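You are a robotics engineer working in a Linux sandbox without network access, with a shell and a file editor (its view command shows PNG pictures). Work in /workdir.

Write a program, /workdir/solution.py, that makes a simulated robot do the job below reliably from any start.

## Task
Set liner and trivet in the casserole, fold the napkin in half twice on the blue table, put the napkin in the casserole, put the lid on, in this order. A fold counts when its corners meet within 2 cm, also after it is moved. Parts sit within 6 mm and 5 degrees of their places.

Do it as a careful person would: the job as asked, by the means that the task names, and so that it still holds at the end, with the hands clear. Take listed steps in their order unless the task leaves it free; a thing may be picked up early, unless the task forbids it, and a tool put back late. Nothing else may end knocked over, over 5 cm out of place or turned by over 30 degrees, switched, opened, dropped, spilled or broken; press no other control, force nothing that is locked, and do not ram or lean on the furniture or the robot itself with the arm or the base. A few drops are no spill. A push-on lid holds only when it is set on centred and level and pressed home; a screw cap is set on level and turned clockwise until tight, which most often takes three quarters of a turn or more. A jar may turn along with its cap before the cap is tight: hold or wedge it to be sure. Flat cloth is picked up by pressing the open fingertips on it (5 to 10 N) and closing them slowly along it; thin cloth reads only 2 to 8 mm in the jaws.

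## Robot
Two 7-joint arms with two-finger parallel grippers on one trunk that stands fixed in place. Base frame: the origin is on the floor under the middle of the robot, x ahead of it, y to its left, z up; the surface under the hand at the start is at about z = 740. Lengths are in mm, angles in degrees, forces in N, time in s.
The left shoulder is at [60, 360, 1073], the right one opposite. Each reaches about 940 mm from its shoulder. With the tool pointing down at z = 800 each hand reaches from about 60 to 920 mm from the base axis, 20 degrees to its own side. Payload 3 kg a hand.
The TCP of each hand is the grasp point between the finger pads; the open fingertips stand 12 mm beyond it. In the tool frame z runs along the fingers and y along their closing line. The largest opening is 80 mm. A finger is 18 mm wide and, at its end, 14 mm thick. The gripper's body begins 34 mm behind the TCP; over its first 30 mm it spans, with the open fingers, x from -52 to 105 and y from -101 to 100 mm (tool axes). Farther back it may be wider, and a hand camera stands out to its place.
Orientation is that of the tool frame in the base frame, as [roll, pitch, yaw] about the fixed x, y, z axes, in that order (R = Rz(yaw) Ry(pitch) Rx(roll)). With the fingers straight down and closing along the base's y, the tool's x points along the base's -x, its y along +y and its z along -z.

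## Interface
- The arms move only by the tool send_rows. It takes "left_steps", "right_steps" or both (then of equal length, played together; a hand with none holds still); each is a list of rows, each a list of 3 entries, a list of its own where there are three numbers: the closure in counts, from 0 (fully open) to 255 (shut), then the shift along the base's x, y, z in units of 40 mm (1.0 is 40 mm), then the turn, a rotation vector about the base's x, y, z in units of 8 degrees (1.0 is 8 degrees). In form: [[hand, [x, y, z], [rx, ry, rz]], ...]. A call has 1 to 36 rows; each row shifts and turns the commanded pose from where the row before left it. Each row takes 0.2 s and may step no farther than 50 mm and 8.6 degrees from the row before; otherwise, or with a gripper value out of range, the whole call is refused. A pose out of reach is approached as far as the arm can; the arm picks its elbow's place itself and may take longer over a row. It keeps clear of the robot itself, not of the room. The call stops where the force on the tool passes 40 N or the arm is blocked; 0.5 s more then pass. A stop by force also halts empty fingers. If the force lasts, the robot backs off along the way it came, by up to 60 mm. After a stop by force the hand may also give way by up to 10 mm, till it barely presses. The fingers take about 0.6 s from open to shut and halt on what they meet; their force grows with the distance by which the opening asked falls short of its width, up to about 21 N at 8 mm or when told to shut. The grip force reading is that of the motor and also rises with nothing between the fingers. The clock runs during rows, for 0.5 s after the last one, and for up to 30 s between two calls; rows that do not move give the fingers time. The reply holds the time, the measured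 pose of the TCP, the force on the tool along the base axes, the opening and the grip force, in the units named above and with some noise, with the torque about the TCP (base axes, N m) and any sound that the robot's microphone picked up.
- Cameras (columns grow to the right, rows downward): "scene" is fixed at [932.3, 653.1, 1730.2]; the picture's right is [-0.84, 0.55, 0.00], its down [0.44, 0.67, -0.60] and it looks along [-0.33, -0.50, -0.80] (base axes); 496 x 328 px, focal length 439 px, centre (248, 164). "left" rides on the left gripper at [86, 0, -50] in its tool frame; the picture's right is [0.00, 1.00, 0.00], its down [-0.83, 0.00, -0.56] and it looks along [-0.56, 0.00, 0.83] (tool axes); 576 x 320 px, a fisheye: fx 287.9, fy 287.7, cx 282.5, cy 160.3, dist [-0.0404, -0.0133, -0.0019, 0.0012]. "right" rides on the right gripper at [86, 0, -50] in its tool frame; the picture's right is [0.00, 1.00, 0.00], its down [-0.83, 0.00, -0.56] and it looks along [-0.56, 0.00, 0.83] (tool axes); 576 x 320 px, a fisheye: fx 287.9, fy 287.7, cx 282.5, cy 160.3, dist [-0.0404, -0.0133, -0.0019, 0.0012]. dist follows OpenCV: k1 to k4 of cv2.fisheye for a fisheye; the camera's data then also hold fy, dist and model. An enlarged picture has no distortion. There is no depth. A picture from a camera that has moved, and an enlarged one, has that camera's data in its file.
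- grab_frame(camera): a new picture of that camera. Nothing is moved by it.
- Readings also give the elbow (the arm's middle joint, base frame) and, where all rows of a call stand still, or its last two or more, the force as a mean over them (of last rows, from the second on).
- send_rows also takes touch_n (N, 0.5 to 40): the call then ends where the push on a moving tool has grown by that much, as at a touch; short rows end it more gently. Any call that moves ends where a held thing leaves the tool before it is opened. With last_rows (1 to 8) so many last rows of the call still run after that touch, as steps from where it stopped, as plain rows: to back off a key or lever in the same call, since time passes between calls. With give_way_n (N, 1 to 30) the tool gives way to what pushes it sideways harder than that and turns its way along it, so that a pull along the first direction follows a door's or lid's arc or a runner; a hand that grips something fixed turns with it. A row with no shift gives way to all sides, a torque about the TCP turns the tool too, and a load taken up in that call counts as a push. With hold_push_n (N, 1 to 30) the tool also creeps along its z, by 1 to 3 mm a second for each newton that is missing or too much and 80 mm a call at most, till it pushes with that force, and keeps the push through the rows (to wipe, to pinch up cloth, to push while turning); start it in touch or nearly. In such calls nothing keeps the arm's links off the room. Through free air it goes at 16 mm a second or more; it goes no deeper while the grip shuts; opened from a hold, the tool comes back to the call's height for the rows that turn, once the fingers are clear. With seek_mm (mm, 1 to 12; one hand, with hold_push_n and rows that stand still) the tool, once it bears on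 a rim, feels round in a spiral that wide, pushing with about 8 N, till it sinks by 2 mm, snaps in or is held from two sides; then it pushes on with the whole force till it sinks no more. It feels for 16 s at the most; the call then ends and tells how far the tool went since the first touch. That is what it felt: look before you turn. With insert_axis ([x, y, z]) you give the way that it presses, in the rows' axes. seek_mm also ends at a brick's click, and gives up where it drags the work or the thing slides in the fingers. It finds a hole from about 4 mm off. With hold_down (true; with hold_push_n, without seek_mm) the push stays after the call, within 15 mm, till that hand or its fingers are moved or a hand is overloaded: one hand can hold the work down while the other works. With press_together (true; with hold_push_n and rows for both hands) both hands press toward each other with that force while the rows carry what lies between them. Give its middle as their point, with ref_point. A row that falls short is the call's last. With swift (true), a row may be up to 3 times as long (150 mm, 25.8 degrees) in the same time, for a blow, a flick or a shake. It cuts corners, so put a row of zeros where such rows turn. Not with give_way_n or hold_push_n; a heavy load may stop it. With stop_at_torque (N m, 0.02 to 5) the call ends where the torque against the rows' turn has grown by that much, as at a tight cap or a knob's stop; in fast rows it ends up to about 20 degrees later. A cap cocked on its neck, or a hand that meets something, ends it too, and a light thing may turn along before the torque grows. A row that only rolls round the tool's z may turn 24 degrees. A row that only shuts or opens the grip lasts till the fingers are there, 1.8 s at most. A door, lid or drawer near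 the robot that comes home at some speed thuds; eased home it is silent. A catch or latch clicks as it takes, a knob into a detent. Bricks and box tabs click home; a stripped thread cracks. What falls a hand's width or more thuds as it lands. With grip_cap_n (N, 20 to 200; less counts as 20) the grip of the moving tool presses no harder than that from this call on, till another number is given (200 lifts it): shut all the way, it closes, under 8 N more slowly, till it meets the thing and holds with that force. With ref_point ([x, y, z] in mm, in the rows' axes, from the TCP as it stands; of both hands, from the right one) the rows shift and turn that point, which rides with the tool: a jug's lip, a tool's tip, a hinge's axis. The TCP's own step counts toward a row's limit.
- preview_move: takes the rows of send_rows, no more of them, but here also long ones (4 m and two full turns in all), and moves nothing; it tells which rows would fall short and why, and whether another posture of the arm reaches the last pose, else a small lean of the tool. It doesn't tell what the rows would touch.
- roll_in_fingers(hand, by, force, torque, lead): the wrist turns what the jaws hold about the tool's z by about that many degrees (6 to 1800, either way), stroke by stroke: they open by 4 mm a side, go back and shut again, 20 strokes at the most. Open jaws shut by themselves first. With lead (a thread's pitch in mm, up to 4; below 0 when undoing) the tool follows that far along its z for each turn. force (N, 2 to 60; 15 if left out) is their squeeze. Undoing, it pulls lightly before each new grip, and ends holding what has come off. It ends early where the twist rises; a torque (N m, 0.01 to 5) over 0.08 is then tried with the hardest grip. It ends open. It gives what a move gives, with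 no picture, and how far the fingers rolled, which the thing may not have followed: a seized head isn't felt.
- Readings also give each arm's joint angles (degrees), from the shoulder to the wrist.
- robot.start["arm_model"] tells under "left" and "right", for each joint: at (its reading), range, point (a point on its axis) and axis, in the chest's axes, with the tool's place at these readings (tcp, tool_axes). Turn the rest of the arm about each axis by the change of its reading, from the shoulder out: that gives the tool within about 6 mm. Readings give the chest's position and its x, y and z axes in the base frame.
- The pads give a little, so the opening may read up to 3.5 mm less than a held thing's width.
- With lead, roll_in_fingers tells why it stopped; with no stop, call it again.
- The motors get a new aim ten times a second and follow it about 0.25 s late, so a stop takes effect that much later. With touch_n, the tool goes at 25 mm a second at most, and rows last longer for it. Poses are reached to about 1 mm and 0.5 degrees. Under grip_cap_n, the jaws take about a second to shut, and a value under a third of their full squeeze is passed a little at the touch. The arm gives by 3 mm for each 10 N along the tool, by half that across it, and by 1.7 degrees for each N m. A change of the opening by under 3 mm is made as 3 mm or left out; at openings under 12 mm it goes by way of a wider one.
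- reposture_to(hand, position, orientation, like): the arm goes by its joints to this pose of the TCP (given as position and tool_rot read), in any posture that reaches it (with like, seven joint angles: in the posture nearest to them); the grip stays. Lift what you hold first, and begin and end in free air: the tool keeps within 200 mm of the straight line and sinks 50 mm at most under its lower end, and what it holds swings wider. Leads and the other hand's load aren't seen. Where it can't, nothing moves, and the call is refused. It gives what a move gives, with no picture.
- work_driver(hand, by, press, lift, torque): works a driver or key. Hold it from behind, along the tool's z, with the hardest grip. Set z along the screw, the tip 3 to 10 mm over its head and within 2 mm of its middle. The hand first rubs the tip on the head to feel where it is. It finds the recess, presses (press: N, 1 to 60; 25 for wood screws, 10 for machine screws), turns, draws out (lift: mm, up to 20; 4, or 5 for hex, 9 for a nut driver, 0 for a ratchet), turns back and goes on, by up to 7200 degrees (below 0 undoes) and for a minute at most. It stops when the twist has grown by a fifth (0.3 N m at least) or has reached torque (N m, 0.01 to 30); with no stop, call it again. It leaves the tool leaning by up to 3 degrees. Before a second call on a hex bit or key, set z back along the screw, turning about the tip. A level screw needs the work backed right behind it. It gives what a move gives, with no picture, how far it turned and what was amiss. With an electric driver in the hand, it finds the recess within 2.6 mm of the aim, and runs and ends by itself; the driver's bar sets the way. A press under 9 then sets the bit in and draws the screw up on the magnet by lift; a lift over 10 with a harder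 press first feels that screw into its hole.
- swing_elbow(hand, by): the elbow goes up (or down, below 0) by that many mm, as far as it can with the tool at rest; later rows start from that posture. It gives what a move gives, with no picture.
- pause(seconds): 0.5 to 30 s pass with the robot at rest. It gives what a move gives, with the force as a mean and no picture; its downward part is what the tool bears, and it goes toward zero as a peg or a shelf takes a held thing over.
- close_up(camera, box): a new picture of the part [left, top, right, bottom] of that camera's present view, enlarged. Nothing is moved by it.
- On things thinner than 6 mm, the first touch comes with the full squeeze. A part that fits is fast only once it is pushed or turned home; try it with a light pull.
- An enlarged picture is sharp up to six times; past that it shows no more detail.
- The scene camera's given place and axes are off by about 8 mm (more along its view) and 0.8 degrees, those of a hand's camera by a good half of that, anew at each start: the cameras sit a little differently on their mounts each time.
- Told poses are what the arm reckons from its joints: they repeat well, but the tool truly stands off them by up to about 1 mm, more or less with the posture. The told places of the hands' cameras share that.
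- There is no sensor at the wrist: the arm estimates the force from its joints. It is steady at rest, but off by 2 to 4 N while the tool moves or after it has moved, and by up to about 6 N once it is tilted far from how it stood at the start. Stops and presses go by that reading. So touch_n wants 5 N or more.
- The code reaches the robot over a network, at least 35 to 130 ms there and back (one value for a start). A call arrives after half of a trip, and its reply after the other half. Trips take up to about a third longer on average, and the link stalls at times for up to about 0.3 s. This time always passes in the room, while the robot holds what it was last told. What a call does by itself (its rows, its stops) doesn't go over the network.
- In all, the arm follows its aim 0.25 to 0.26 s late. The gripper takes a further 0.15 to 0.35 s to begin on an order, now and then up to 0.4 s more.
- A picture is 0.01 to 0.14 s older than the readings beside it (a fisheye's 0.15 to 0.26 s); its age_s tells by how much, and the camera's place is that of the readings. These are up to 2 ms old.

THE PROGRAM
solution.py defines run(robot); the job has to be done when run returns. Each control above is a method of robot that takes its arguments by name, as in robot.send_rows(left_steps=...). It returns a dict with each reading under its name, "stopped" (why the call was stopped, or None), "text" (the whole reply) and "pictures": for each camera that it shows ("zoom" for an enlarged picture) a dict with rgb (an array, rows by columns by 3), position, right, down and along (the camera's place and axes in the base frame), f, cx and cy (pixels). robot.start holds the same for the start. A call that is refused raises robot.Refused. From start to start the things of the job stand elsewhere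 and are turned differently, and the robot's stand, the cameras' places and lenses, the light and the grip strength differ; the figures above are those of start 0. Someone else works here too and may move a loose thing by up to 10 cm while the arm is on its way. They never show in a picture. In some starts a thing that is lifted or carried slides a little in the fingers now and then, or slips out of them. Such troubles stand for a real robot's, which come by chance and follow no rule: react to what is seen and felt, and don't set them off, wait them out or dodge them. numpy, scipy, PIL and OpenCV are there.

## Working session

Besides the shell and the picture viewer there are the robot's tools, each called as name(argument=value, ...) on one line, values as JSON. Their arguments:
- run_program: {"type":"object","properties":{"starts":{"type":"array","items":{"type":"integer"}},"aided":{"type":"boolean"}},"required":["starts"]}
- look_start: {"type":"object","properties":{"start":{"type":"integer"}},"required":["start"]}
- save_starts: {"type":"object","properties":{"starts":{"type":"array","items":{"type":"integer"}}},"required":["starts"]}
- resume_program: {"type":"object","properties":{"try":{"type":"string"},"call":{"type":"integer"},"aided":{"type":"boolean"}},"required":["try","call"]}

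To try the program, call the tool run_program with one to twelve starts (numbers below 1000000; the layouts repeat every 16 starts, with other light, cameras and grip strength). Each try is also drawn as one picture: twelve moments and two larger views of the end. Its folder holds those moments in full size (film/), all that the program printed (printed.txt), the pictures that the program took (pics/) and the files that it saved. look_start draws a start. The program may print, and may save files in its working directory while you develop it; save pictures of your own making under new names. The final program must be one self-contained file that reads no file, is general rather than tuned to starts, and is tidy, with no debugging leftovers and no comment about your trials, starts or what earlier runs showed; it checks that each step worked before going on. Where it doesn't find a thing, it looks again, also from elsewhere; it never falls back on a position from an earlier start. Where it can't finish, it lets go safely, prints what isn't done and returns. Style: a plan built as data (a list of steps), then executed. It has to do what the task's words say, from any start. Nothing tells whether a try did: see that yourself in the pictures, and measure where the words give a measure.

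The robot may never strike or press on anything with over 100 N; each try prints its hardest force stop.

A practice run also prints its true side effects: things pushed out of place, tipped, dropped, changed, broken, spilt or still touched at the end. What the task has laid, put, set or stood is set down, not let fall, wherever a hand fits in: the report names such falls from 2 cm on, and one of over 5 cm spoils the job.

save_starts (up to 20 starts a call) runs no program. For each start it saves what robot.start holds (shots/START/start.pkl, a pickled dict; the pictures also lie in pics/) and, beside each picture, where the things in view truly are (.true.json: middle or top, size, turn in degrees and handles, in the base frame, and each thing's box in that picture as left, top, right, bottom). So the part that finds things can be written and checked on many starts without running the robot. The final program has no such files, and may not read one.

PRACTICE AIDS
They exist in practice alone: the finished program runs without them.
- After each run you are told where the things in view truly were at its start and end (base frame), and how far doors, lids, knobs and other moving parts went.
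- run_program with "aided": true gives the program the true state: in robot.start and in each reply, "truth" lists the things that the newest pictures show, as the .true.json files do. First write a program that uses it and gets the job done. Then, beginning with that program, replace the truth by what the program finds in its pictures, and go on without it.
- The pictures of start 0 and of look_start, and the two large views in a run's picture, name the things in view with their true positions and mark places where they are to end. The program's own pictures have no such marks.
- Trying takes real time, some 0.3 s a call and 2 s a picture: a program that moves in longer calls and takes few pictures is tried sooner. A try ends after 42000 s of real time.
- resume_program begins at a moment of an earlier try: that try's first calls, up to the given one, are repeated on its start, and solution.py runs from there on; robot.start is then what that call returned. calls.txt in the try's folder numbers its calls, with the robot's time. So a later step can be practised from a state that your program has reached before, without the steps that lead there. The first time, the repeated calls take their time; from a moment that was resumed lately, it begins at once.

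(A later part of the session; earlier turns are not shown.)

```bash
cd /workdir/dev; ls -la . src; cat build.sh; wc -l src/*; cat src/a_motion.py
```

```text
.:
total 12708
drwxr-xr-x 3 agent agent    4096 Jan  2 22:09 .
drwxr-xr-x 8 agent agent    4096 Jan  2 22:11 ..
-rw-r--r-- 1 agent agent 4030111 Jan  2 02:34 all_left.png
-rw-r--r-- 1 agent agent 3902946 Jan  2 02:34 all_right.png
-rw-r--r-- 1 agent agent 3749016 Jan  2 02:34 all_scene.png
-rw-r--r-- 1 agent agent    8654 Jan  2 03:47 base.py
-rwxr-xr-x 1 agent agent     330 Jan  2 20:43 build.sh
-rw-r--r-- 1 agent agent    1229 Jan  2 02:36 cam.py
-rw-r--r-- 1 agent agent    1118 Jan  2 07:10 colstat.py
-rw-r--r-- 1 agent agent       2 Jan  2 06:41 counter
-rw-r--r-- 1 agent agent   10536 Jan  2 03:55 exp13.py
-rwxr-xr-x 1 agent agent     118 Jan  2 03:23 last.sh
-rwxr-xr-x 1 agent agent     233 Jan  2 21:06 lg.sh
-rw-r--r-- 1 agent agent     795 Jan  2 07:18 lib.py
-rw-r--r-- 1 agent agent  984731 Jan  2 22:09 m.png
-rw-r--r-- 1 agent agent  231983 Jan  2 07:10 m2.png
-rw-r--r-- 1 agent agent     560 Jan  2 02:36 meas.py
-rw-r--r-- 1 agent agent     765 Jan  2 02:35 mont.py
-rwxr-xr-x 1 agent agent      58 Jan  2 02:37 out.sh
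drwxr-xr-x 2 agent agent    4096 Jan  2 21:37 src
-rw-r--r-- 1 agent agent     953 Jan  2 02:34 sum.py
-rw-r--r-- 1 agent agent     620 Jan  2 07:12 t1.py
-rw-r--r-- 1 agent agent     720 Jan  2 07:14 t2.py
-rw-r--r-- 1 agent agent    1172 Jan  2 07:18 t3.py
-rw-r--r-- 1 agent agent     730 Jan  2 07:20 t4.py
-rw-r--r-- 1 agent agent    1170 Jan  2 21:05 t5.py
-rw-r--r-- 1 agent agent     996 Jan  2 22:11 tr.py

src:
total 112
drwxr-xr-x 2 agent agent  4096 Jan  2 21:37 .
drwxr-xr-x 3 agent agent  4096 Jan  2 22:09 ..
-rw-r--r-- 1 agent agent 10517 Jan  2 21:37 a_motion.py
-rw-r--r-- 1 agent agent 11386 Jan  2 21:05 b_vision.py
-rw-r--r-- 1 agent agent  5222 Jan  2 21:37 c_eyes.py
-rw-r--r-- 1 agent agent 21911 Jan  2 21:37 d_job.py
-rw-r--r-- 1 agent agent 15499 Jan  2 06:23 x_exp.py
-rw-r--r-- 1 agent agent  8104 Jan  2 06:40 x_run.py
-rw-r--r-- 1 agent agent  7007 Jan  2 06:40 x_run25.py
-rw-r--r-- 1 agent agent   754 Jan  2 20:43 y_lid.py
-rw-r--r-- 1 agent agent  1503 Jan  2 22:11 y_pinch.py
-rw-r--r-- 1 agent agent  5595 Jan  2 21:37 z_dev.py
#!/bin/bash
cd /workdir/dev/src
cat a_motion.py b_vision.py c_eyes.py d_job.py > /workdir/solution.py
if [ "$1" = dev ]; then cat z_dev.py $2 >> /workdir/solution.py; fi
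python3 -m pyflakes /workdir/solution.py 2>/dev/null | head; python3 -c "import ast;ast.parse(open('/workdir/solution.py').read())"; wc -l /workdir/solution.py
  269 src/a_motion.py
  247 src/b_vision.py
  122 src/c_eyes.py
  448 src/d_job.py
  253 src/x_exp.py
  131 src/x_run.py
  115 src/x_run25.py
   15 src/y_lid.py
   22 src/y_pinch.py
   99 src/z_dev.py
 1721 total
"""Line a casserole with liner and trivet, fold a napkin twice, lay it in and put the lid on.

Lengths are in mm and angles in degrees, in the robot's base frame.
"""
from collections import Counter, namedtuple

import cv2
import numpy as np
from scipy import ndimage
from scipy.optimize import least_squares
from scipy.spatial.transform import Rotation

HANDS = ('left', 'right')
SIDE = {'left': 1, 'right': -1}
TABLE_Z = 740.0
CLEAR_Z = 900.0
FINGERTIP = 12.0
UP = np.array([0.0, 0.0, 1.0])
TOOL_DOWN = np.diag([-1.0, 1.0, -1.0])
PARKING = {'left': np.array([320.0, 480.0, 1080.0]), 'right': np.array([340.0, -400.0, 1080.0])}


class Trouble(Exception):
    """A step did not go as it should."""


# ---------------------------------------------------------------- geometry

def turn(axis, angle):
    return Rotation.from_rotvec(np.asarray(axis, float) * angle, degrees=True).as_matrix()


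def heading(angle):
    return np.array([np.cos(np.radians(angle)), np.sin(np.radians(angle)), 0.0])


def bearing(vector):
    return np.degrees(np.arctan2(vector[1], vector[0]))


def at(point, z):
    return np.array([point[0], point[1], z], float)


def unit(vector):
    return vector / np.linalg.norm(vector)


def swing(a, b):
    """The smallest turn that takes the direction a to the direction b."""
    axis = np.cross(a, b)
    sine = np.linalg.norm(axis)
    return turn(axis / (sine + 1e-12), np.degrees(np.arctan2(sine, a @ b)))


def apart(a, b):
    """Distance in the table's plane."""
    return np.linalg.norm(np.asarray(a)[..., :2] - np.asarray(b)[..., :2], axis=-1)


def tool(yaw, lean=0.0, tilt=0.0):
    """Fingers down; lean moves the wrist to the camera's side, tilt along the closing line."""
    return turn(UP, yaw) @ turn([1, 0, 0], -tilt) @ turn([0, 1, 0], -lean) @ TOOL_DOWN


def yaw_of(hand, rot):
    """The tool's yaw, within the range that this hand's wrist can turn through."""
    middle = -SIDE[hand] * 65
    return middle + (bearing(rot[:, 1]) - 90 - middle + 180) % 360 - 180


def other(hand):
    return 'left' if hand == 'right' else 'right'


def nearer_hand(point):
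    return 'left' if point[1] > 0 else 'right'


def shoulder(hand):
    return np.array([60.0, SIDE[hand] * 360.0, 1073.0])


def reach_left(hand, position, rot):
    """How much farther the arm could stretch with the tool in this pose."""
    axis = rot[:, 2]
    arm = position - 207 * axis - shoulder(hand)
    along = arm @ axis
    across = np.sqrt((arm ** 2).sum(-1) - along ** 2) - 88
    return 715 - np.hypot(along, across)


class Pair(namedtuple('Pair', 'x y z line gap lean tilt', defaults=[0, 0])):
    """Both hands back to back on one crease.

    line is the bearing from the right hand to the left one. Cloth is drawn toward
    line + 90, and tilt lets the wrists lead that way.
    """

    @property
    def ahead(self):
        return heading(self.line + 90)

    def shifted(self, ahead=0.0, up=0.0, **changes):
        x, y, z = np.array(self[:3]) + self.ahead * ahead + UP * up
        return self._replace(x=x, y=y, z=z, **changes)

    def about(self, spot):
        return self._replace(x=self.x + spot[0], y=self.y + spot[1])

    def poses(self):
        half = heading(self.line) * self.gap / 2
        return {'left': (np.array(self[:3]) + half, tool(self.line - 180, self.lean, -self.tilt)),
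                'right': (np.array(self[:3]) - half, tool(self.line, self.lean, self.tilt))}


# ---------------------------------------------------------------- motion

class Arms:
    """Moves the hands by poses and tells where a move did not end as asked."""

    def __init__(self, robot):
        self.robot = robot
        self.state = robot.start
        self.closure = dict.fromkeys(HANDS, 0)

    def pose(self, hand):
        rot = Rotation.from_euler('xyz', self.state[hand + '_tool_rot'], degrees=True)
        return np.array(self.state[hand + '_position'], float), rot.as_matrix()

    def width(self, hand):
        return self.state[hand + '_grip_width']

    def set_opening(self, hand, opening):
        self.closure[hand] = int(round(255 * (1 - opening / 80)))

    def send(self, rows, **options):
        self.state = self.robot.send_rows(**{h + '_steps': r for h, r in rows.items()}, **options)
        return self.state['stopped']

    def still_row(self, hand):
        return [self.closure[hand], [0, 0, 0], [0, 0, 0]]

    def grip(self, hands, opening):
        for hand in hands:
            self.set_opening(hand, opening)
        self.send({hand: [self.still_row(hand)] * 5 for hand in hands})

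    def miss(self, entry):
        """How far the hands are from the poses of entry, a degree counting as 1.5 mm."""
        misses = []
        for hand, (position, rot) in entry.items():
            now, now_rot = self.pose(hand)
            twist = np.degrees(Rotation.from_matrix(rot @ now_rot.T).magnitude())
            misses += [np.linalg.norm(position - now), 1.5 * twist]
        return max(misses)

    def rows_through(self, path):
        rows = {}
        for hand in path[0]:
            poses = [self.pose(hand)] + [entry[hand] for entry in path]
            rows[hand] = []
            for (p0, r0), (p1, r1) in zip(poses, poses[1:]):
                spin = Rotation.from_matrix(r1 @ r0.T).as_rotvec(degrees=True)
                count = int(max(np.linalg.norm(p1 - p0) / 49, np.linalg.norm(spin) / 8.5)) + 1
                row = [self.closure[hand], ((p1 - p0) / 40 / count).tolist(), (spin / 8 / count).tolist()]
                rows[hand] += [row] * count
        length = max(map(len, rows.values()))
        return {hand: (r + [self.still_row(hand)] * length)[:min(length, 36)] for hand, r in rows.items()}

    def follow(self, path, **options):
        """Plays the entries {hand: pose} of path, one a row; returns why it stopped, if it did."""
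        shortfalls = 0
        while path:
            part = path[:34]
            stopped = self.send(self.rows_through(part), **options)
            if stopped and 'other arm' not in stopped:
                return stopped
            misses = [self.miss(entry) for entry in part]
            if misses[-1] < 4.5:
                path = path[34:]
                continue
            shortfalls += 1
            if shortfalls > 6:
                return 'a hand cannot get to its pose'
            path = path[min(np.argmin(misses), len(part) - 1):]
        return None

    def line_to(self, goals, step):
        legs, count = {}, 1
        for hand, (position, rot) in goals.items():
            start, start_rot = self.pose(hand)
            yaw = yaw_of(hand, rot) - yaw_of(hand, start_rot)
            rest = Rotation.from_matrix(turn(UP, -yaw) @ rot @ start_rot.T).as_rotvec(degrees=True)
            legs[hand] = start, start_rot, position - start, yaw, rest
            count = max(count, np.linalg.norm(position - start) / step,
                        (abs(yaw) + np.linalg.norm(rest)) / 8)
        return [{hand: (start + shift * s, turn(UP, yaw * s) @ turn(rest, s) @ start_rot)
                 for hand, (start, start_rot, shift, yaw, rest) in legs.items()}
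                for s in np.linspace(0, 1, int(np.ceil(count)) + 1)[1:]]

    def move_all(self, goals, step=30.0, **options):
        stopped = self.follow(self.line_to(goals, step), **options)
        if stopped:
            raise Trouble(stopped)

    def move(self, hand, position, rot=None, step=30.0, **options):
        self.move_all({hand: (position, self.pose(hand)[1] if rot is None else rot)}, step, **options)

    def travel(self, hand, position, rot, opening):
        """Takes an empty hand up and through free air to a pose, into a posture with the elbow up."""
        self.raise_to(hand, CLEAR_Z)
        if abs(self.width(hand) - opening) > 3:
            self.grip([hand], opening)
        slew = -SIDE[hand] * bearing(position - shoulder(hand))
        try:
            self.state = self.robot.reposture_to(
                hand=hand, position=position.tolist(),
                orientation=Rotation.from_matrix(rot).as_euler('xyz', degrees=True).tolist(),
                like=[slew, 15, 0, 100, 0, 65, slew + SIDE[hand] * yaw_of(hand, rot)])
        except self.robot.Refused:
            self.follow(self.line_to({hand: (position, rot)}, 45))

    def raise_to(self, hand, z, step=20.0):
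        position = self.pose(hand)[0]
        if position[2] < z - 1:
            self.move(hand, at(position, z), step=step)

    def feel_down(self, hand, z, step=4.0):
        """Lowers the hand to z; tells whether it touched something on the way."""
        position, rot = self.pose(hand)
        return bool(self.follow(self.line_to({hand: (at(position, z), rot)}, step), touch_n=6))

    def drag(self, hand, shift, push):
        """Presses the fingertips on what is right under them and shifts them sideways."""
        count = round(np.linalg.norm(shift) / 5)
        row = [self.closure[hand], (shift / 40 / count).tolist(), [0, 0, 0]]
        self.send({hand: [self.still_row(hand)] * 6 + [row] * count}, hold_push_n=push)

    def move_pair(self, keys, step=8.0):
        """Takes both hands through the given Pairs, the first of which is where they stand."""
        path = []
        for a, b in zip(keys, keys[1:]):
            change = np.subtract(b, a)
            arc = np.radians(abs(change[3])) * a.gap / 2
            count = max(1, (np.linalg.norm(change[:3]) + arc) / step, np.abs(change[[3, 5, 6]]).sum() / 4)
            path += [Pair(*(np.array(a) + change * s)).poses()
                     for s in np.linspace(0, 1, int(np.ceil(count)) + 1)[1:]]
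        stopped = self.follow(path)
        if stopped:
            raise Trouble(stopped)

    def slide_jaws(self, openings, shift=(0, 0, 0), **options):
        """Takes both hands' jaws through these openings, one a row, while the hands shift."""
        rows = {hand: [] for hand in HANDS}
        for opening in openings:
            for hand in HANDS:
                self.set_opening(hand, opening)
                rows[hand].append([self.closure[hand], (np.divide(shift, 40 * len(openings))).tolist(), [0, 0, 0]])
        self.send(rows, **options)

    def park(self, hand):
        if np.linalg.norm(self.pose(hand)[0] - PARKING[hand]) > 20:
            self.travel(hand, PARKING[hand], tool(0), 80)

    def make_way(self, hand, spot):
        """Parks the other hand if it is near the spot that this one is going to."""
        if apart(self.pose(other(hand))[0], spot) < 450:
            self.park(other(hand))
```

```bash
cd /workdir/dev; cat src/d_job.py | head -420
```

```text
# ---------------------------------------------------------------- rigid parts

def rim_grips(bearing, yaw, tilt, radius, depth):
    """Grips on a rim, given for the left hand, each as (offset from its middle, tool, tool to carry it with)."""
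    def grips(hand, centre):
        side = SIDE[hand]
        for angle in (0, 25, -25, 50, -50, 75, -75):
            offset = heading(side * bearing + angle) * radius - UP * depth
            yield offset, tool(side * yaw + angle, 0, side * tilt), tool(side * yaw)
    return grips


def knob_grips(hand, centre):
    """Grips on the lid's knob, with the wrist leaning ever more toward the shoulder."""
    for lean in range(20, 42, 2):
        rot = tool(bearing(centre - shoulder(hand)) - 180 * SIDE[hand], -lean)
        yield UP * 27, rot, rot


# How a part is set in: into what, the height of its rim once it is seated, the rim that shows
# it to be so, the grips to choose from, the jaws' opening before, on and after the part, and how
# far it may still be above its seat when the hand touches down. The liner and the trivet leave no
# room for a finger beside them, so the outer fingertip comes down on the rim below. The trivet
# hangs tilted for that, with its far side close to the liner's floor.
Setting = namedtuple('Setting', 'part into seat mark grips opening held release drop')
LINER_IN = Setting(LINER, CASSEROLE, TABLE_Z + 62, LINER, rim_grips(180, -90, 0, 108.5, 11), 33, (1, 6), 12, 25)
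TRIVET_IN = Setting(TRIVET, LINER, TABLE_Z + 32, TRIVET, rim_grips(90, 0, 12, 102, 2.5), 33, (1, 6), 17, 32)
LID_ON = Setting(LID, LINER, TABLE_Z + 64, KNOB, knob_grips, 70, (33, 42), 70, 4)


class Setter:
    """Picks up a round part and sets it in or on the casserole."""

    def __init__(self, arms, eyes, setting):
        self.arms, self.eyes, self.setting, self.part = arms, eyes, setting, setting.part
        self.hand = self.picked_at = self.in_hand = self.carrying = self.brought_to = None

    def run(self):
        if self.brought_to is not None and self.seated():
            return
        place = self.eyes.locate_rim(self.setting.into)
        self.pick(*self.within_reach())
        try:
            self.lift()
            self.brought_to = place
            self.lower(self.align(place))
        except Trouble:
            self.put_back()
            raise
        self.let_go()
        if not self.seated():
            raise Trouble(f'the {self.part.name} is not seated')

    def holds(self):
        least, most = self.setting.held
        return least < self.arms.width(self.hand) < most

    def expected_ring(self):
        position, rot = self.arms.pose(self.hand)
        return Ring(position + rot @ self.in_hand.centre, rot @ self.in_hand.normal)

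    def note_ring(self, ring):
        position, rot = self.arms.pose(self.hand)
        self.in_hand = Ring((ring.centre - position) @ rot, ring.normal @ rot)

    def within_reach(self):
        """The part's place and the first grip on it that the nearer hand can get to."""
        for _ in range(3):
            centre = self.eyes.locate_rim(self.part)
            self.hand = nearer_hand(centre)
            for grip in self.setting.grips(self.hand, centre):
                if reach_left(self.hand, centre + grip[0], grip[1]) > 12:
                    return centre, *grip
            self.draw_near(centre)
        raise Trouble(f'the {self.part.name} is out of reach')

    def draw_near(self, centre):
        """Slides the part toward the shoulder, with the fingertips pressed on its near side."""
        arms, hand = self.arms, self.hand
        home = bearing(shoulder(hand) - centre)
        ways = [50 * heading(home + angle) for angle in (0, 20, -20, 40, -40, 60, -60)]
        shift = max(ways, key=lambda way: min(apart(centre + way, self.eyes.places[CASSEROLE]), 265))
        spot = centre + unit(shift) * (self.part.radius - 35)
        rot = tool(home + 180 - 180 * SIDE[hand], -20)
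        arms.travel(hand, at(spot, CLEAR_Z), rot, 30)
        arms.move(hand, spot + UP * 50)
        if arms.feel_down(hand, centre[2] + 5, 2.5):
            arms.drag(hand, shift, 9)
        arms.raise_to(hand, centre[2] + 70, 10)
        self.eyes.places[self.part] = centre + shift

    def pick(self, centre, offset, rot, carrying):
        self.carrying = carrying
        arms, hand = self.arms, self.hand
        self.picked_at = centre + offset, rot
        arms.travel(hand, at(centre + offset, CLEAR_Z), rot, self.setting.opening)
        arms.move(hand, centre + offset + UP * 55, rot)
        now = find_level_rim(self.eyes.views([hand])[0], self.part, centre, support=0.15)
        if now is None or apart(now, centre) > 8:
            raise Trouble(f'the {self.part.name} has been moved')
        arms.feel_down(hand, centre[2] + offset[2])
        if arms.pose(hand)[0][2] > centre[2] + offset[2] + 3:
            raise Trouble(f'the fingers landed on the {self.part.name}')
        arms.grip([hand], 0)
        if not self.holds():
            raise Trouble(f'the fingers missed the {self.part.name}')
        self.note_ring(Ring(centre))

    def lift(self):
        self.arms.raise_to(self.hand, self.picked_at[0][2] + 30, 5)
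        self.arms.raise_to(self.hand, CLEAR_Z - 15, 12)

    def bring(self, goal):
        """Moves the hand so that the part's rim comes to goal."""
        (position, rot), ring = self.arms.pose(self.hand), self.expected_ring()
        correction = swing(ring.normal, goal.normal)
        self.arms.move(self.hand, goal.centre + correction @ (position - ring.centre), correction @ rot, 8)

    def align(self, place):
        """Holds the part right over its place, as seen by the other hand."""
        normal = self.carrying @ self.in_hand.normal
        sag = self.part.radius * np.linalg.norm(normal[:2])
        goal = Ring(place + UP * (20 + sag + self.part.height / 2) + normal * self.part.height / 2, normal)
        self.arms.make_way(self.hand, place)
        self.arms.move(self.hand, goal.centre - self.carrying @ self.in_hand.centre, self.carrying, 20)
        for _ in range(4):
            views = self.eyes.look_from_side(other(self.hand), (goal.centre + place) / 2)
            foot, _ = match_outline(views[0], CASSEROLE_FOOT, Ring(at(place, TABLE_Z + 5)), 110)
            if apart(foot.centre, place) > 9:
                raise Trouble('the casserole has been moved')
            ring, support = fit_loose_rim(views, self.part, self.expected_ring())
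            if support < 0.35 or not self.holds():
                raise Trouble(f'the {self.part.name} is not where the hand should hold it')
            self.note_ring(ring)
            self.bring(goal)
            if np.linalg.norm(ring.centre - goal.centre) < 3 and np.linalg.norm(ring.normal - normal) < 0.025:
                return goal
        raise Trouble(f'the {self.part.name} keeps sliding in the fingers')

    def lower(self, ring):
        seated = self.setting.seat + self.arms.pose(self.hand)[0][2] - ring.centre[2]
        if not self.arms.feel_down(self.hand, seated + self.setting.drop + 6):
            self.arms.feel_down(self.hand, seated - 10, 1.5)
        if self.holds() and self.expected_ring().centre[2] > self.setting.seat + self.setting.drop:
            raise Trouble(f'the {self.part.name} caught on the way down')

    def let_go(self):
        self.arms.grip([self.hand], self.setting.release)
        self.arms.raise_to(self.hand, self.arms.pose(self.hand)[0][2] + 30, 8)
        self.arms.raise_to(self.hand, CLEAR_Z)

    def put_back(self):
        """Sets the part, if it is still held, down where it was taken from."""
        if self.holds():
            position, rot = self.picked_at
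            self.arms.raise_to(self.hand, CLEAR_Z - 15, 10)
            self.arms.move(self.hand, at(position, CLEAR_Z - 15), rot, 20)
            self.arms.feel_down(self.hand, position[2])
            self.let_go()

    def seated(self):
        """Looks whether the part sits level and centred in its seat."""
        eyes, mark, hand = self.eyes, self.setting.mark, nearer_hand(self.brought_to)
        seat = at(self.brought_to, self.setting.seat + mark.height - self.part.height)
        ring, support = fit_level_rim(eyes.look_down(hand, seat, 330, -60 * SIDE[hand]), mark, seat)
        if support < 0.6 or apart(ring.centre, seat) > 5:
            return False
        eyes.top[self.part], eyes.places[self.part] = self.setting.seat, at(ring.centre, self.setting.seat)
        eyes.places[CASSEROLE] = at(seat, eyes.top[CASSEROLE])
        return True


# ---------------------------------------------------------------- the napkin

HAND_BODY = np.array([[x, y, -34] for x in (-52, 35) for y in (-101, -50, 0, 50, 101)]
                     + [[x, y, -34] for x in (70, 105) for y in (-45, 0, 45)], float)
TOUCH_Z = CLOTH_Z + FINGERTIP


def rectangle(line, width, behind, ahead):
    return np.array([heading(line) * u + heading(line + 90) * v
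                     for u in np.linspace(-width / 2, width / 2, 7) for v in np.linspace(-behind, ahead, 5)])


def evenly_gathered(drawn):
    """Whether each hand's pinch drew in the cloth's two ends by about the same."""
    return drawn.min() > 9 and drawn.max() < 27 and np.abs(np.diff(drawn)).max() < 9


# A fold pinches up the cloth's middle line with both hands, lifts it till the halves hang side
# by side, and draws it down along the table. A Fold holds the cloth's width and length before
# it, the hands' place at the pinch, the jaws' openings and pushes to try there, the least that
# each hand's jaws read with all layers between them, the hands' way down and the room that the
# cloth takes meanwhile, both about the spot where it comes to lie, and the hands' next place.
Fold = namedtuple('Fold', 'size pinch gathers thickness way step footprint then')
FIRST_PINCH = Pair(0, 0, TOUCH_Z, 90, 170)
SECOND_PINCH = Pair(0, 0, TOUCH_Z, 135, 100, 8)
FIRST_END = Pair(0, 0, TOUCH_Z + 5, 45, 166).shifted(45)
SECOND_END = Pair(0, 0, TOUCH_Z + 12, 80, 98, 8, 22).shifted(45)
FIRST_FOLD = Fold((260, 260), FIRST_PINCH, [(38, 8), (36, 10)], (1.2, 1.2),
                  [FIRST_END.shifted(-155, 120), FIRST_END], 10,
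                  rectangle(45, 262, 112, 66), SECOND_PINCH)
SECOND_FOLD = Fold((130, 260), SECOND_PINCH, [(42, 10), (45, 11), (38, 13), (44, 11)], (1.5, 2.55),
                   [SECOND_END.shifted(-170, 116), SECOND_END.shifted(-50, 18), SECOND_END], 7,
                   rectangle(80, 134, 128, 100), SECOND_END.shifted(10, tilt=0))
SCOOP_TILT = 10.0
STOW_LINE = 72.0


class Folder:
    """Folds the napkin and lays it in the casserole, with both hands."""

    def __init__(self, arms, eyes):
        self.arms, self.eyes = arms, eyes
        self.pinches = Counter()

    def room(self, spots, footprint, poses):
        """For each spot, the least margin that cloth and hands have about it."""
        casserole, lid = self.eyes.places[CASSEROLE], self.eyes.places[LID]
        cloth = spots[:, None] + footprint
        margins = [apart(cloth, casserole).min(1) - CASSEROLE.radius, apart(cloth, lid).min(1) - LID.radius,
                   cloth[..., 0].min(1) - self.eyes.table_edge + 15]
        for hand, (position, rot) in poses:
            body = spots[:, None] + position + HAND_BODY @ rot.T
            margins += [reach_left(hand, spots + position, rot),
                        np.where(body[..., 2] < TABLE_Z + 72, apart(body, casserole) - CASSEROLE.radius, np.inf).min(1),
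                        np.where(body[..., 2] < TABLE_Z + 56, apart(body, lid) - 20, np.inf).min(1)]
        return np.min(margins, axis=0)

    def free_spot(self, fold, near):
        spots = grid(np.array([600.0, 0, 0]), 400, 5).reshape(-1, 3)
        poses = [pose for pair in (*fold.way, fold.then) for pose in pair.poses().items()]
        return spots[np.argmax(np.minimum(self.room(spots, fold.footprint, poses), 35) - 0.03 * apart(spots, near))]

    def with_room(self, pair, height=400):
        """The cloth's outline, after sliding it to where both hands can get at it if need be."""
        for _ in range(3):
            cloth = self.eyes.locate_cloth(pair.line, height)
            footprint = rectangle(cloth.line, cloth.width - 20, cloth.length / 2 - 10, cloth.length / 2 - 10)
            shifts = np.array([heading(cloth.line + 90 * k) * d for d in range(0, 120, 5) for k in range(4)])
            room = self.room(at(cloth.centre, 0) + shifts, footprint, pair._replace(line=cloth.line).poses().items())
            shift = shifts[np.argmax(np.minimum(room, 18) - 0.02 * apart(shifts, [0, 0]))]
            if room[0] > 8 or not shift.any():
                return cloth
            self.slide(cloth, shift)
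        raise Trouble('there is no room for the hands at the napkin')

    def slide(self, cloth, shift):
        """Draws the cloth over the table by pressing two fingertips on its leading edge."""
        arms, way, hand = self.arms, unit(shift), nearer_hand(cloth.centre)
        along = abs(way @ heading(cloth.line)) > 0.7
        spot = cloth.centre + way * ((cloth.width if along else cloth.length) / 2 - 30)
        rot = tool(cloth.line - 90 * (not along) - 180 * (hand == 'left' and along))
        arms.travel(hand, at(spot, CLEAR_Z), rot, 80)
        arms.move(hand, at(spot, TOUCH_Z + 5), rot, 12)
        arms.drag(hand, shift, 6)
        arms.raise_to(hand, TOUCH_Z + 45, 10)
        self.eyes.places[NAPKIN] = cloth.centre + shift

    def come_down(self, pair, opening):
        """Brings the hands together high up, and down to pair."""
        wide = pair._replace(gap=260, z=CLEAR_Z)
        closer = pair._replace(gap=max(pair.gap, 150), z=TABLE_Z + 95)
        for hand in sorted(HANDS, key=lambda hand: apart(self.arms.pose(hand)[0], pair)):
            self.arms.travel(hand, *wide.poses()[hand], opening)
        self.arms.move_pair([wide, closer], 15)
        self.arms.move_pair([closer, pair._replace(z=TABLE_Z + 60), pair], 6)

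    def ends(self, line):
        views = self.eyes.views(HANDS)
        return np.array([cloth_ends(view, self.arms.pose(hand)[0], line) for hand, view in zip(HANDS, views)])

    def widths(self):
        return np.array([self.arms.width(hand) for hand in HANDS])

    def holds(self, fold):
        return np.all(self.widths() > fold.thickness) and self.widths().max() < 6.6

    def pinch(self, pair, fold):
        """Gathers the cloth between the fingertips and lifts it a little; a bad gather is smoothed out."""
        arms = self.arms
        opening, push = fold.gathers[self.pinches[fold.size] % len(fold.gathers)]
        self.come_down(pair.shifted(up=6), opening)
        before = self.ends(pair.line)
        if np.abs(before - fold.size[1] / 2).max() > 40 or np.abs(np.diff(before)).max() > 16:
            raise Trouble('the napkin has been moved')
        self.pinches[fold.size] += 1
        arms.slide_jaws([opening] * 8, hold_push_n=push)
        arms.slide_jaws([*np.arange(opening - 4, 12, -4), 0, 0, 0], hold_push_n=push)
        if evenly_gathered(before - self.ends(pair.line)) and self.holds(fold):
            arms.slide_jaws([0] * 4, UP * 16)
            if self.holds(fold):
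                return
            arms.slide_jaws([0] * 3, UP * -12)
            arms.slide_jaws([0] * 8, hold_push_n=push)
        arms.slide_jaws(np.arange(14, 76, 4), hold_push_n=push)
        arms.slide_jaws([74] * 2, UP * 8)
        raise Trouble('the pinch did not gather all layers evenly')

    def release(self, pair):
        """Opens the jaws and takes the hands up and away from the crease."""
        self.arms.grip(HANDS, 30)
        off = pair.shifted(15, 40)
        self.arms.move_pair([pair, off])
        self.arms.move_pair([off, off._replace(z=CLEAR_Z, tilt=0, gap=pair.gap + 100)], 25)

    def lay(self, lift, fold, spot):
        """Lifts the gripped crease by way of the given Pairs and lays the cloth down at spot."""
        way = [key.about(spot) for key in fold.way]
        self.arms.move_pair([*lift, way[0]], 10)
        self.arms.move_pair(way, fold.step)
        self.release(way[-1])
        self.eyes.places[NAPKIN] = at(spot, CLOTH_Z)

    def lay_again(self):
        """Lets the once folded napkin hang from its crease and lays it down smooth."""
        cloth = self.eyes.locate_cloth(FIRST_END.line)
        pair = self.scoop(cloth, FIRST_FOLD)
        hanging = pair.shifted(-70, tilt=0)._replace(z=TABLE_Z + 145)
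        self.lay([pair, pair.shifted(-10, 20), hanging], FIRST_FOLD, self.free_spot(FIRST_FOLD, cloth.centre))

    def fold(self, fold):
        cloth = self.with_room(fold.pinch)
        if not cloth.measures(*fold.size):
            raise Trouble('the napkin does not lie as it should for this fold')
        spot = self.free_spot(fold, cloth.centre)
        pair = fold.pinch.about(cloth.centre)._replace(line=cloth.line)
        self.pinch(pair, fold)
        held = pair.shifted(up=13, gap=fold.way[0].gap)
        self.lay([held, held.shifted(up=113)], fold, spot)
        if not self.eyes.locate_cloth(fold.then.line).measures(130, fold.size[0]):
            raise Trouble('the corners do not meet')

    def scoop(self, cloth, fold):
        """Slips a fingertip of each hand under the crease that this fold made and grips it."""
        ahead = heading(cloth.line + 90)
        sine, cosine = np.sin(np.radians(SCOOP_TILT)), np.cos(np.radians(SCOOP_TILT))
        closing, fingers = ahead * cosine - UP * sine, -ahead * sine - UP * cosine
        crease = at(cloth.centre + ahead * cloth.length / 2, CLOTH_Z + 14 * sine)

        def front_tip_at(forward, up, opening):
            position = crease + ahead * forward + UP * up - closing * opening / 2 - fingers * FINGERTIP
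            return Pair(*position, cloth.line, fold.way[-1].gap, fold.way[-1].lean, SCOOP_TILT)

        before, under, shut = front_tip_at(6, 0, 60), front_tip_at(-15, 11, 60), front_tip_at(-23, 11, 4)
        self.come_down(before, 60)
        self.arms.move_pair([before, front_tip_at(-5, 0, 60), under], 3)
        self.arms.slide_jaws([*range(54, 11, -6), 0, 0], np.subtract(shut[:3], under[:3]))
        self.arms.slide_jaws([0] * 3)
        if np.any(self.widths() < fold.thickness[0] ) or self.widths().max() < fold.thickness[1]:
            self.release(shut)
            raise Trouble('the fingers did not get the whole crease')
        return shut

    def stow(self):
        place = self.eyes.locate_rim(LINER)
        cloth = self.with_room(SECOND_FOLD.then, 300)
        if not cloth.measures(130, 130):
            raise Trouble('the napkin does not lie folded')
        pair = self.scoop(cloth, SECOND_FOLD)
        floor = TRIVET_IN.seat - 15
        middle = Pair(*place[:2], floor + FINGERTIP, STOW_LINE, pair.gap, pair.lean)
        above, end = middle.shifted(-68, 185), middle.shifted(48, 24, tilt=15)
        hanging = pair.shifted(-70, tilt=0)
        self.arms.move_pair([pair, pair.shifted(-10, 20), hanging._replace(z=TABLE_Z + 145), hanging._replace(z=above.z)], 10)
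        self.arms.move_pair([hanging._replace(z=above.z), above], 15)
        self.arms.move_pair([above, middle.shifted(-68, 124), end.shifted(-25, 10), end], 7)
        self.release(end)
        self.eyes.top[NAPKIN] = floor + 8
        self.eyes.places[NAPKIN] = at(place, floor + 8)
        cloth = self.eyes.locate_cloth(STOW_LINE, 330)
        if apart(cloth.centre, place) > 25 or not cloth.measures(130, 130):
            raise Trouble('the napkin does not lie folded in the casserole')


# ---------------------------------------------------------------- the plan

class Job:
    """The actions that the plan's steps name."""

    def __init__(self, robot):
        self.arms = Arms(robot)
        self.eyes = Eyes(self.arms)
        self.folder = Folder(self.arms, self.eyes)
        self.setters = {}

    def find(self, *parts):
        self.eyes.survey(*parts)

    def calibrate(self, hand):
        self.eyes.calibrate(hand)

    def set_in(self, setting):
        self.setters.setdefault(setting.part, Setter(self.arms, self.eyes, setting)).run()

    def fold(self, fold):
        self.folder.fold(fold)

    def stow(self):
        self.folder.stow()

    def clear_hands(self):
        """Lets go of whatever the fingers are on and lifts both hands clear."""
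        shut = [hand for hand in HANDS if self.arms.width(hand) < 25]
        if shut:
            self.arms.grip(shut, 30)
        low = {hand: self.arms.pose(hand) for hand in HANDS if self.arms.pose(hand)[0][2] < CLEAR_Z - 5}
        if low:
            self.arms.follow(self.arms.line_to({h: (at(p, CLEAR_Z), rot) for h, (p, rot) in low.items()}, 12))


Step = namedtuple('Step', 'title action arguments tries')
PLAN = [
    Step('find the things', Job.find, (CASSEROLE, LINER, TRIVET, LID, NAPKIN), 2),
    Step('calibrate the left camera', Job.calibrate, ('left',), 4),
    Step('calibrate the right camera', Job.calibrate, ('right',), 4),
    Step('set the liner in the casserole', Job.set_in, (LINER_IN,), 6),
    Step('set the trivet in the liner', Job.set_in, (TRIVET_IN,), 6),
```

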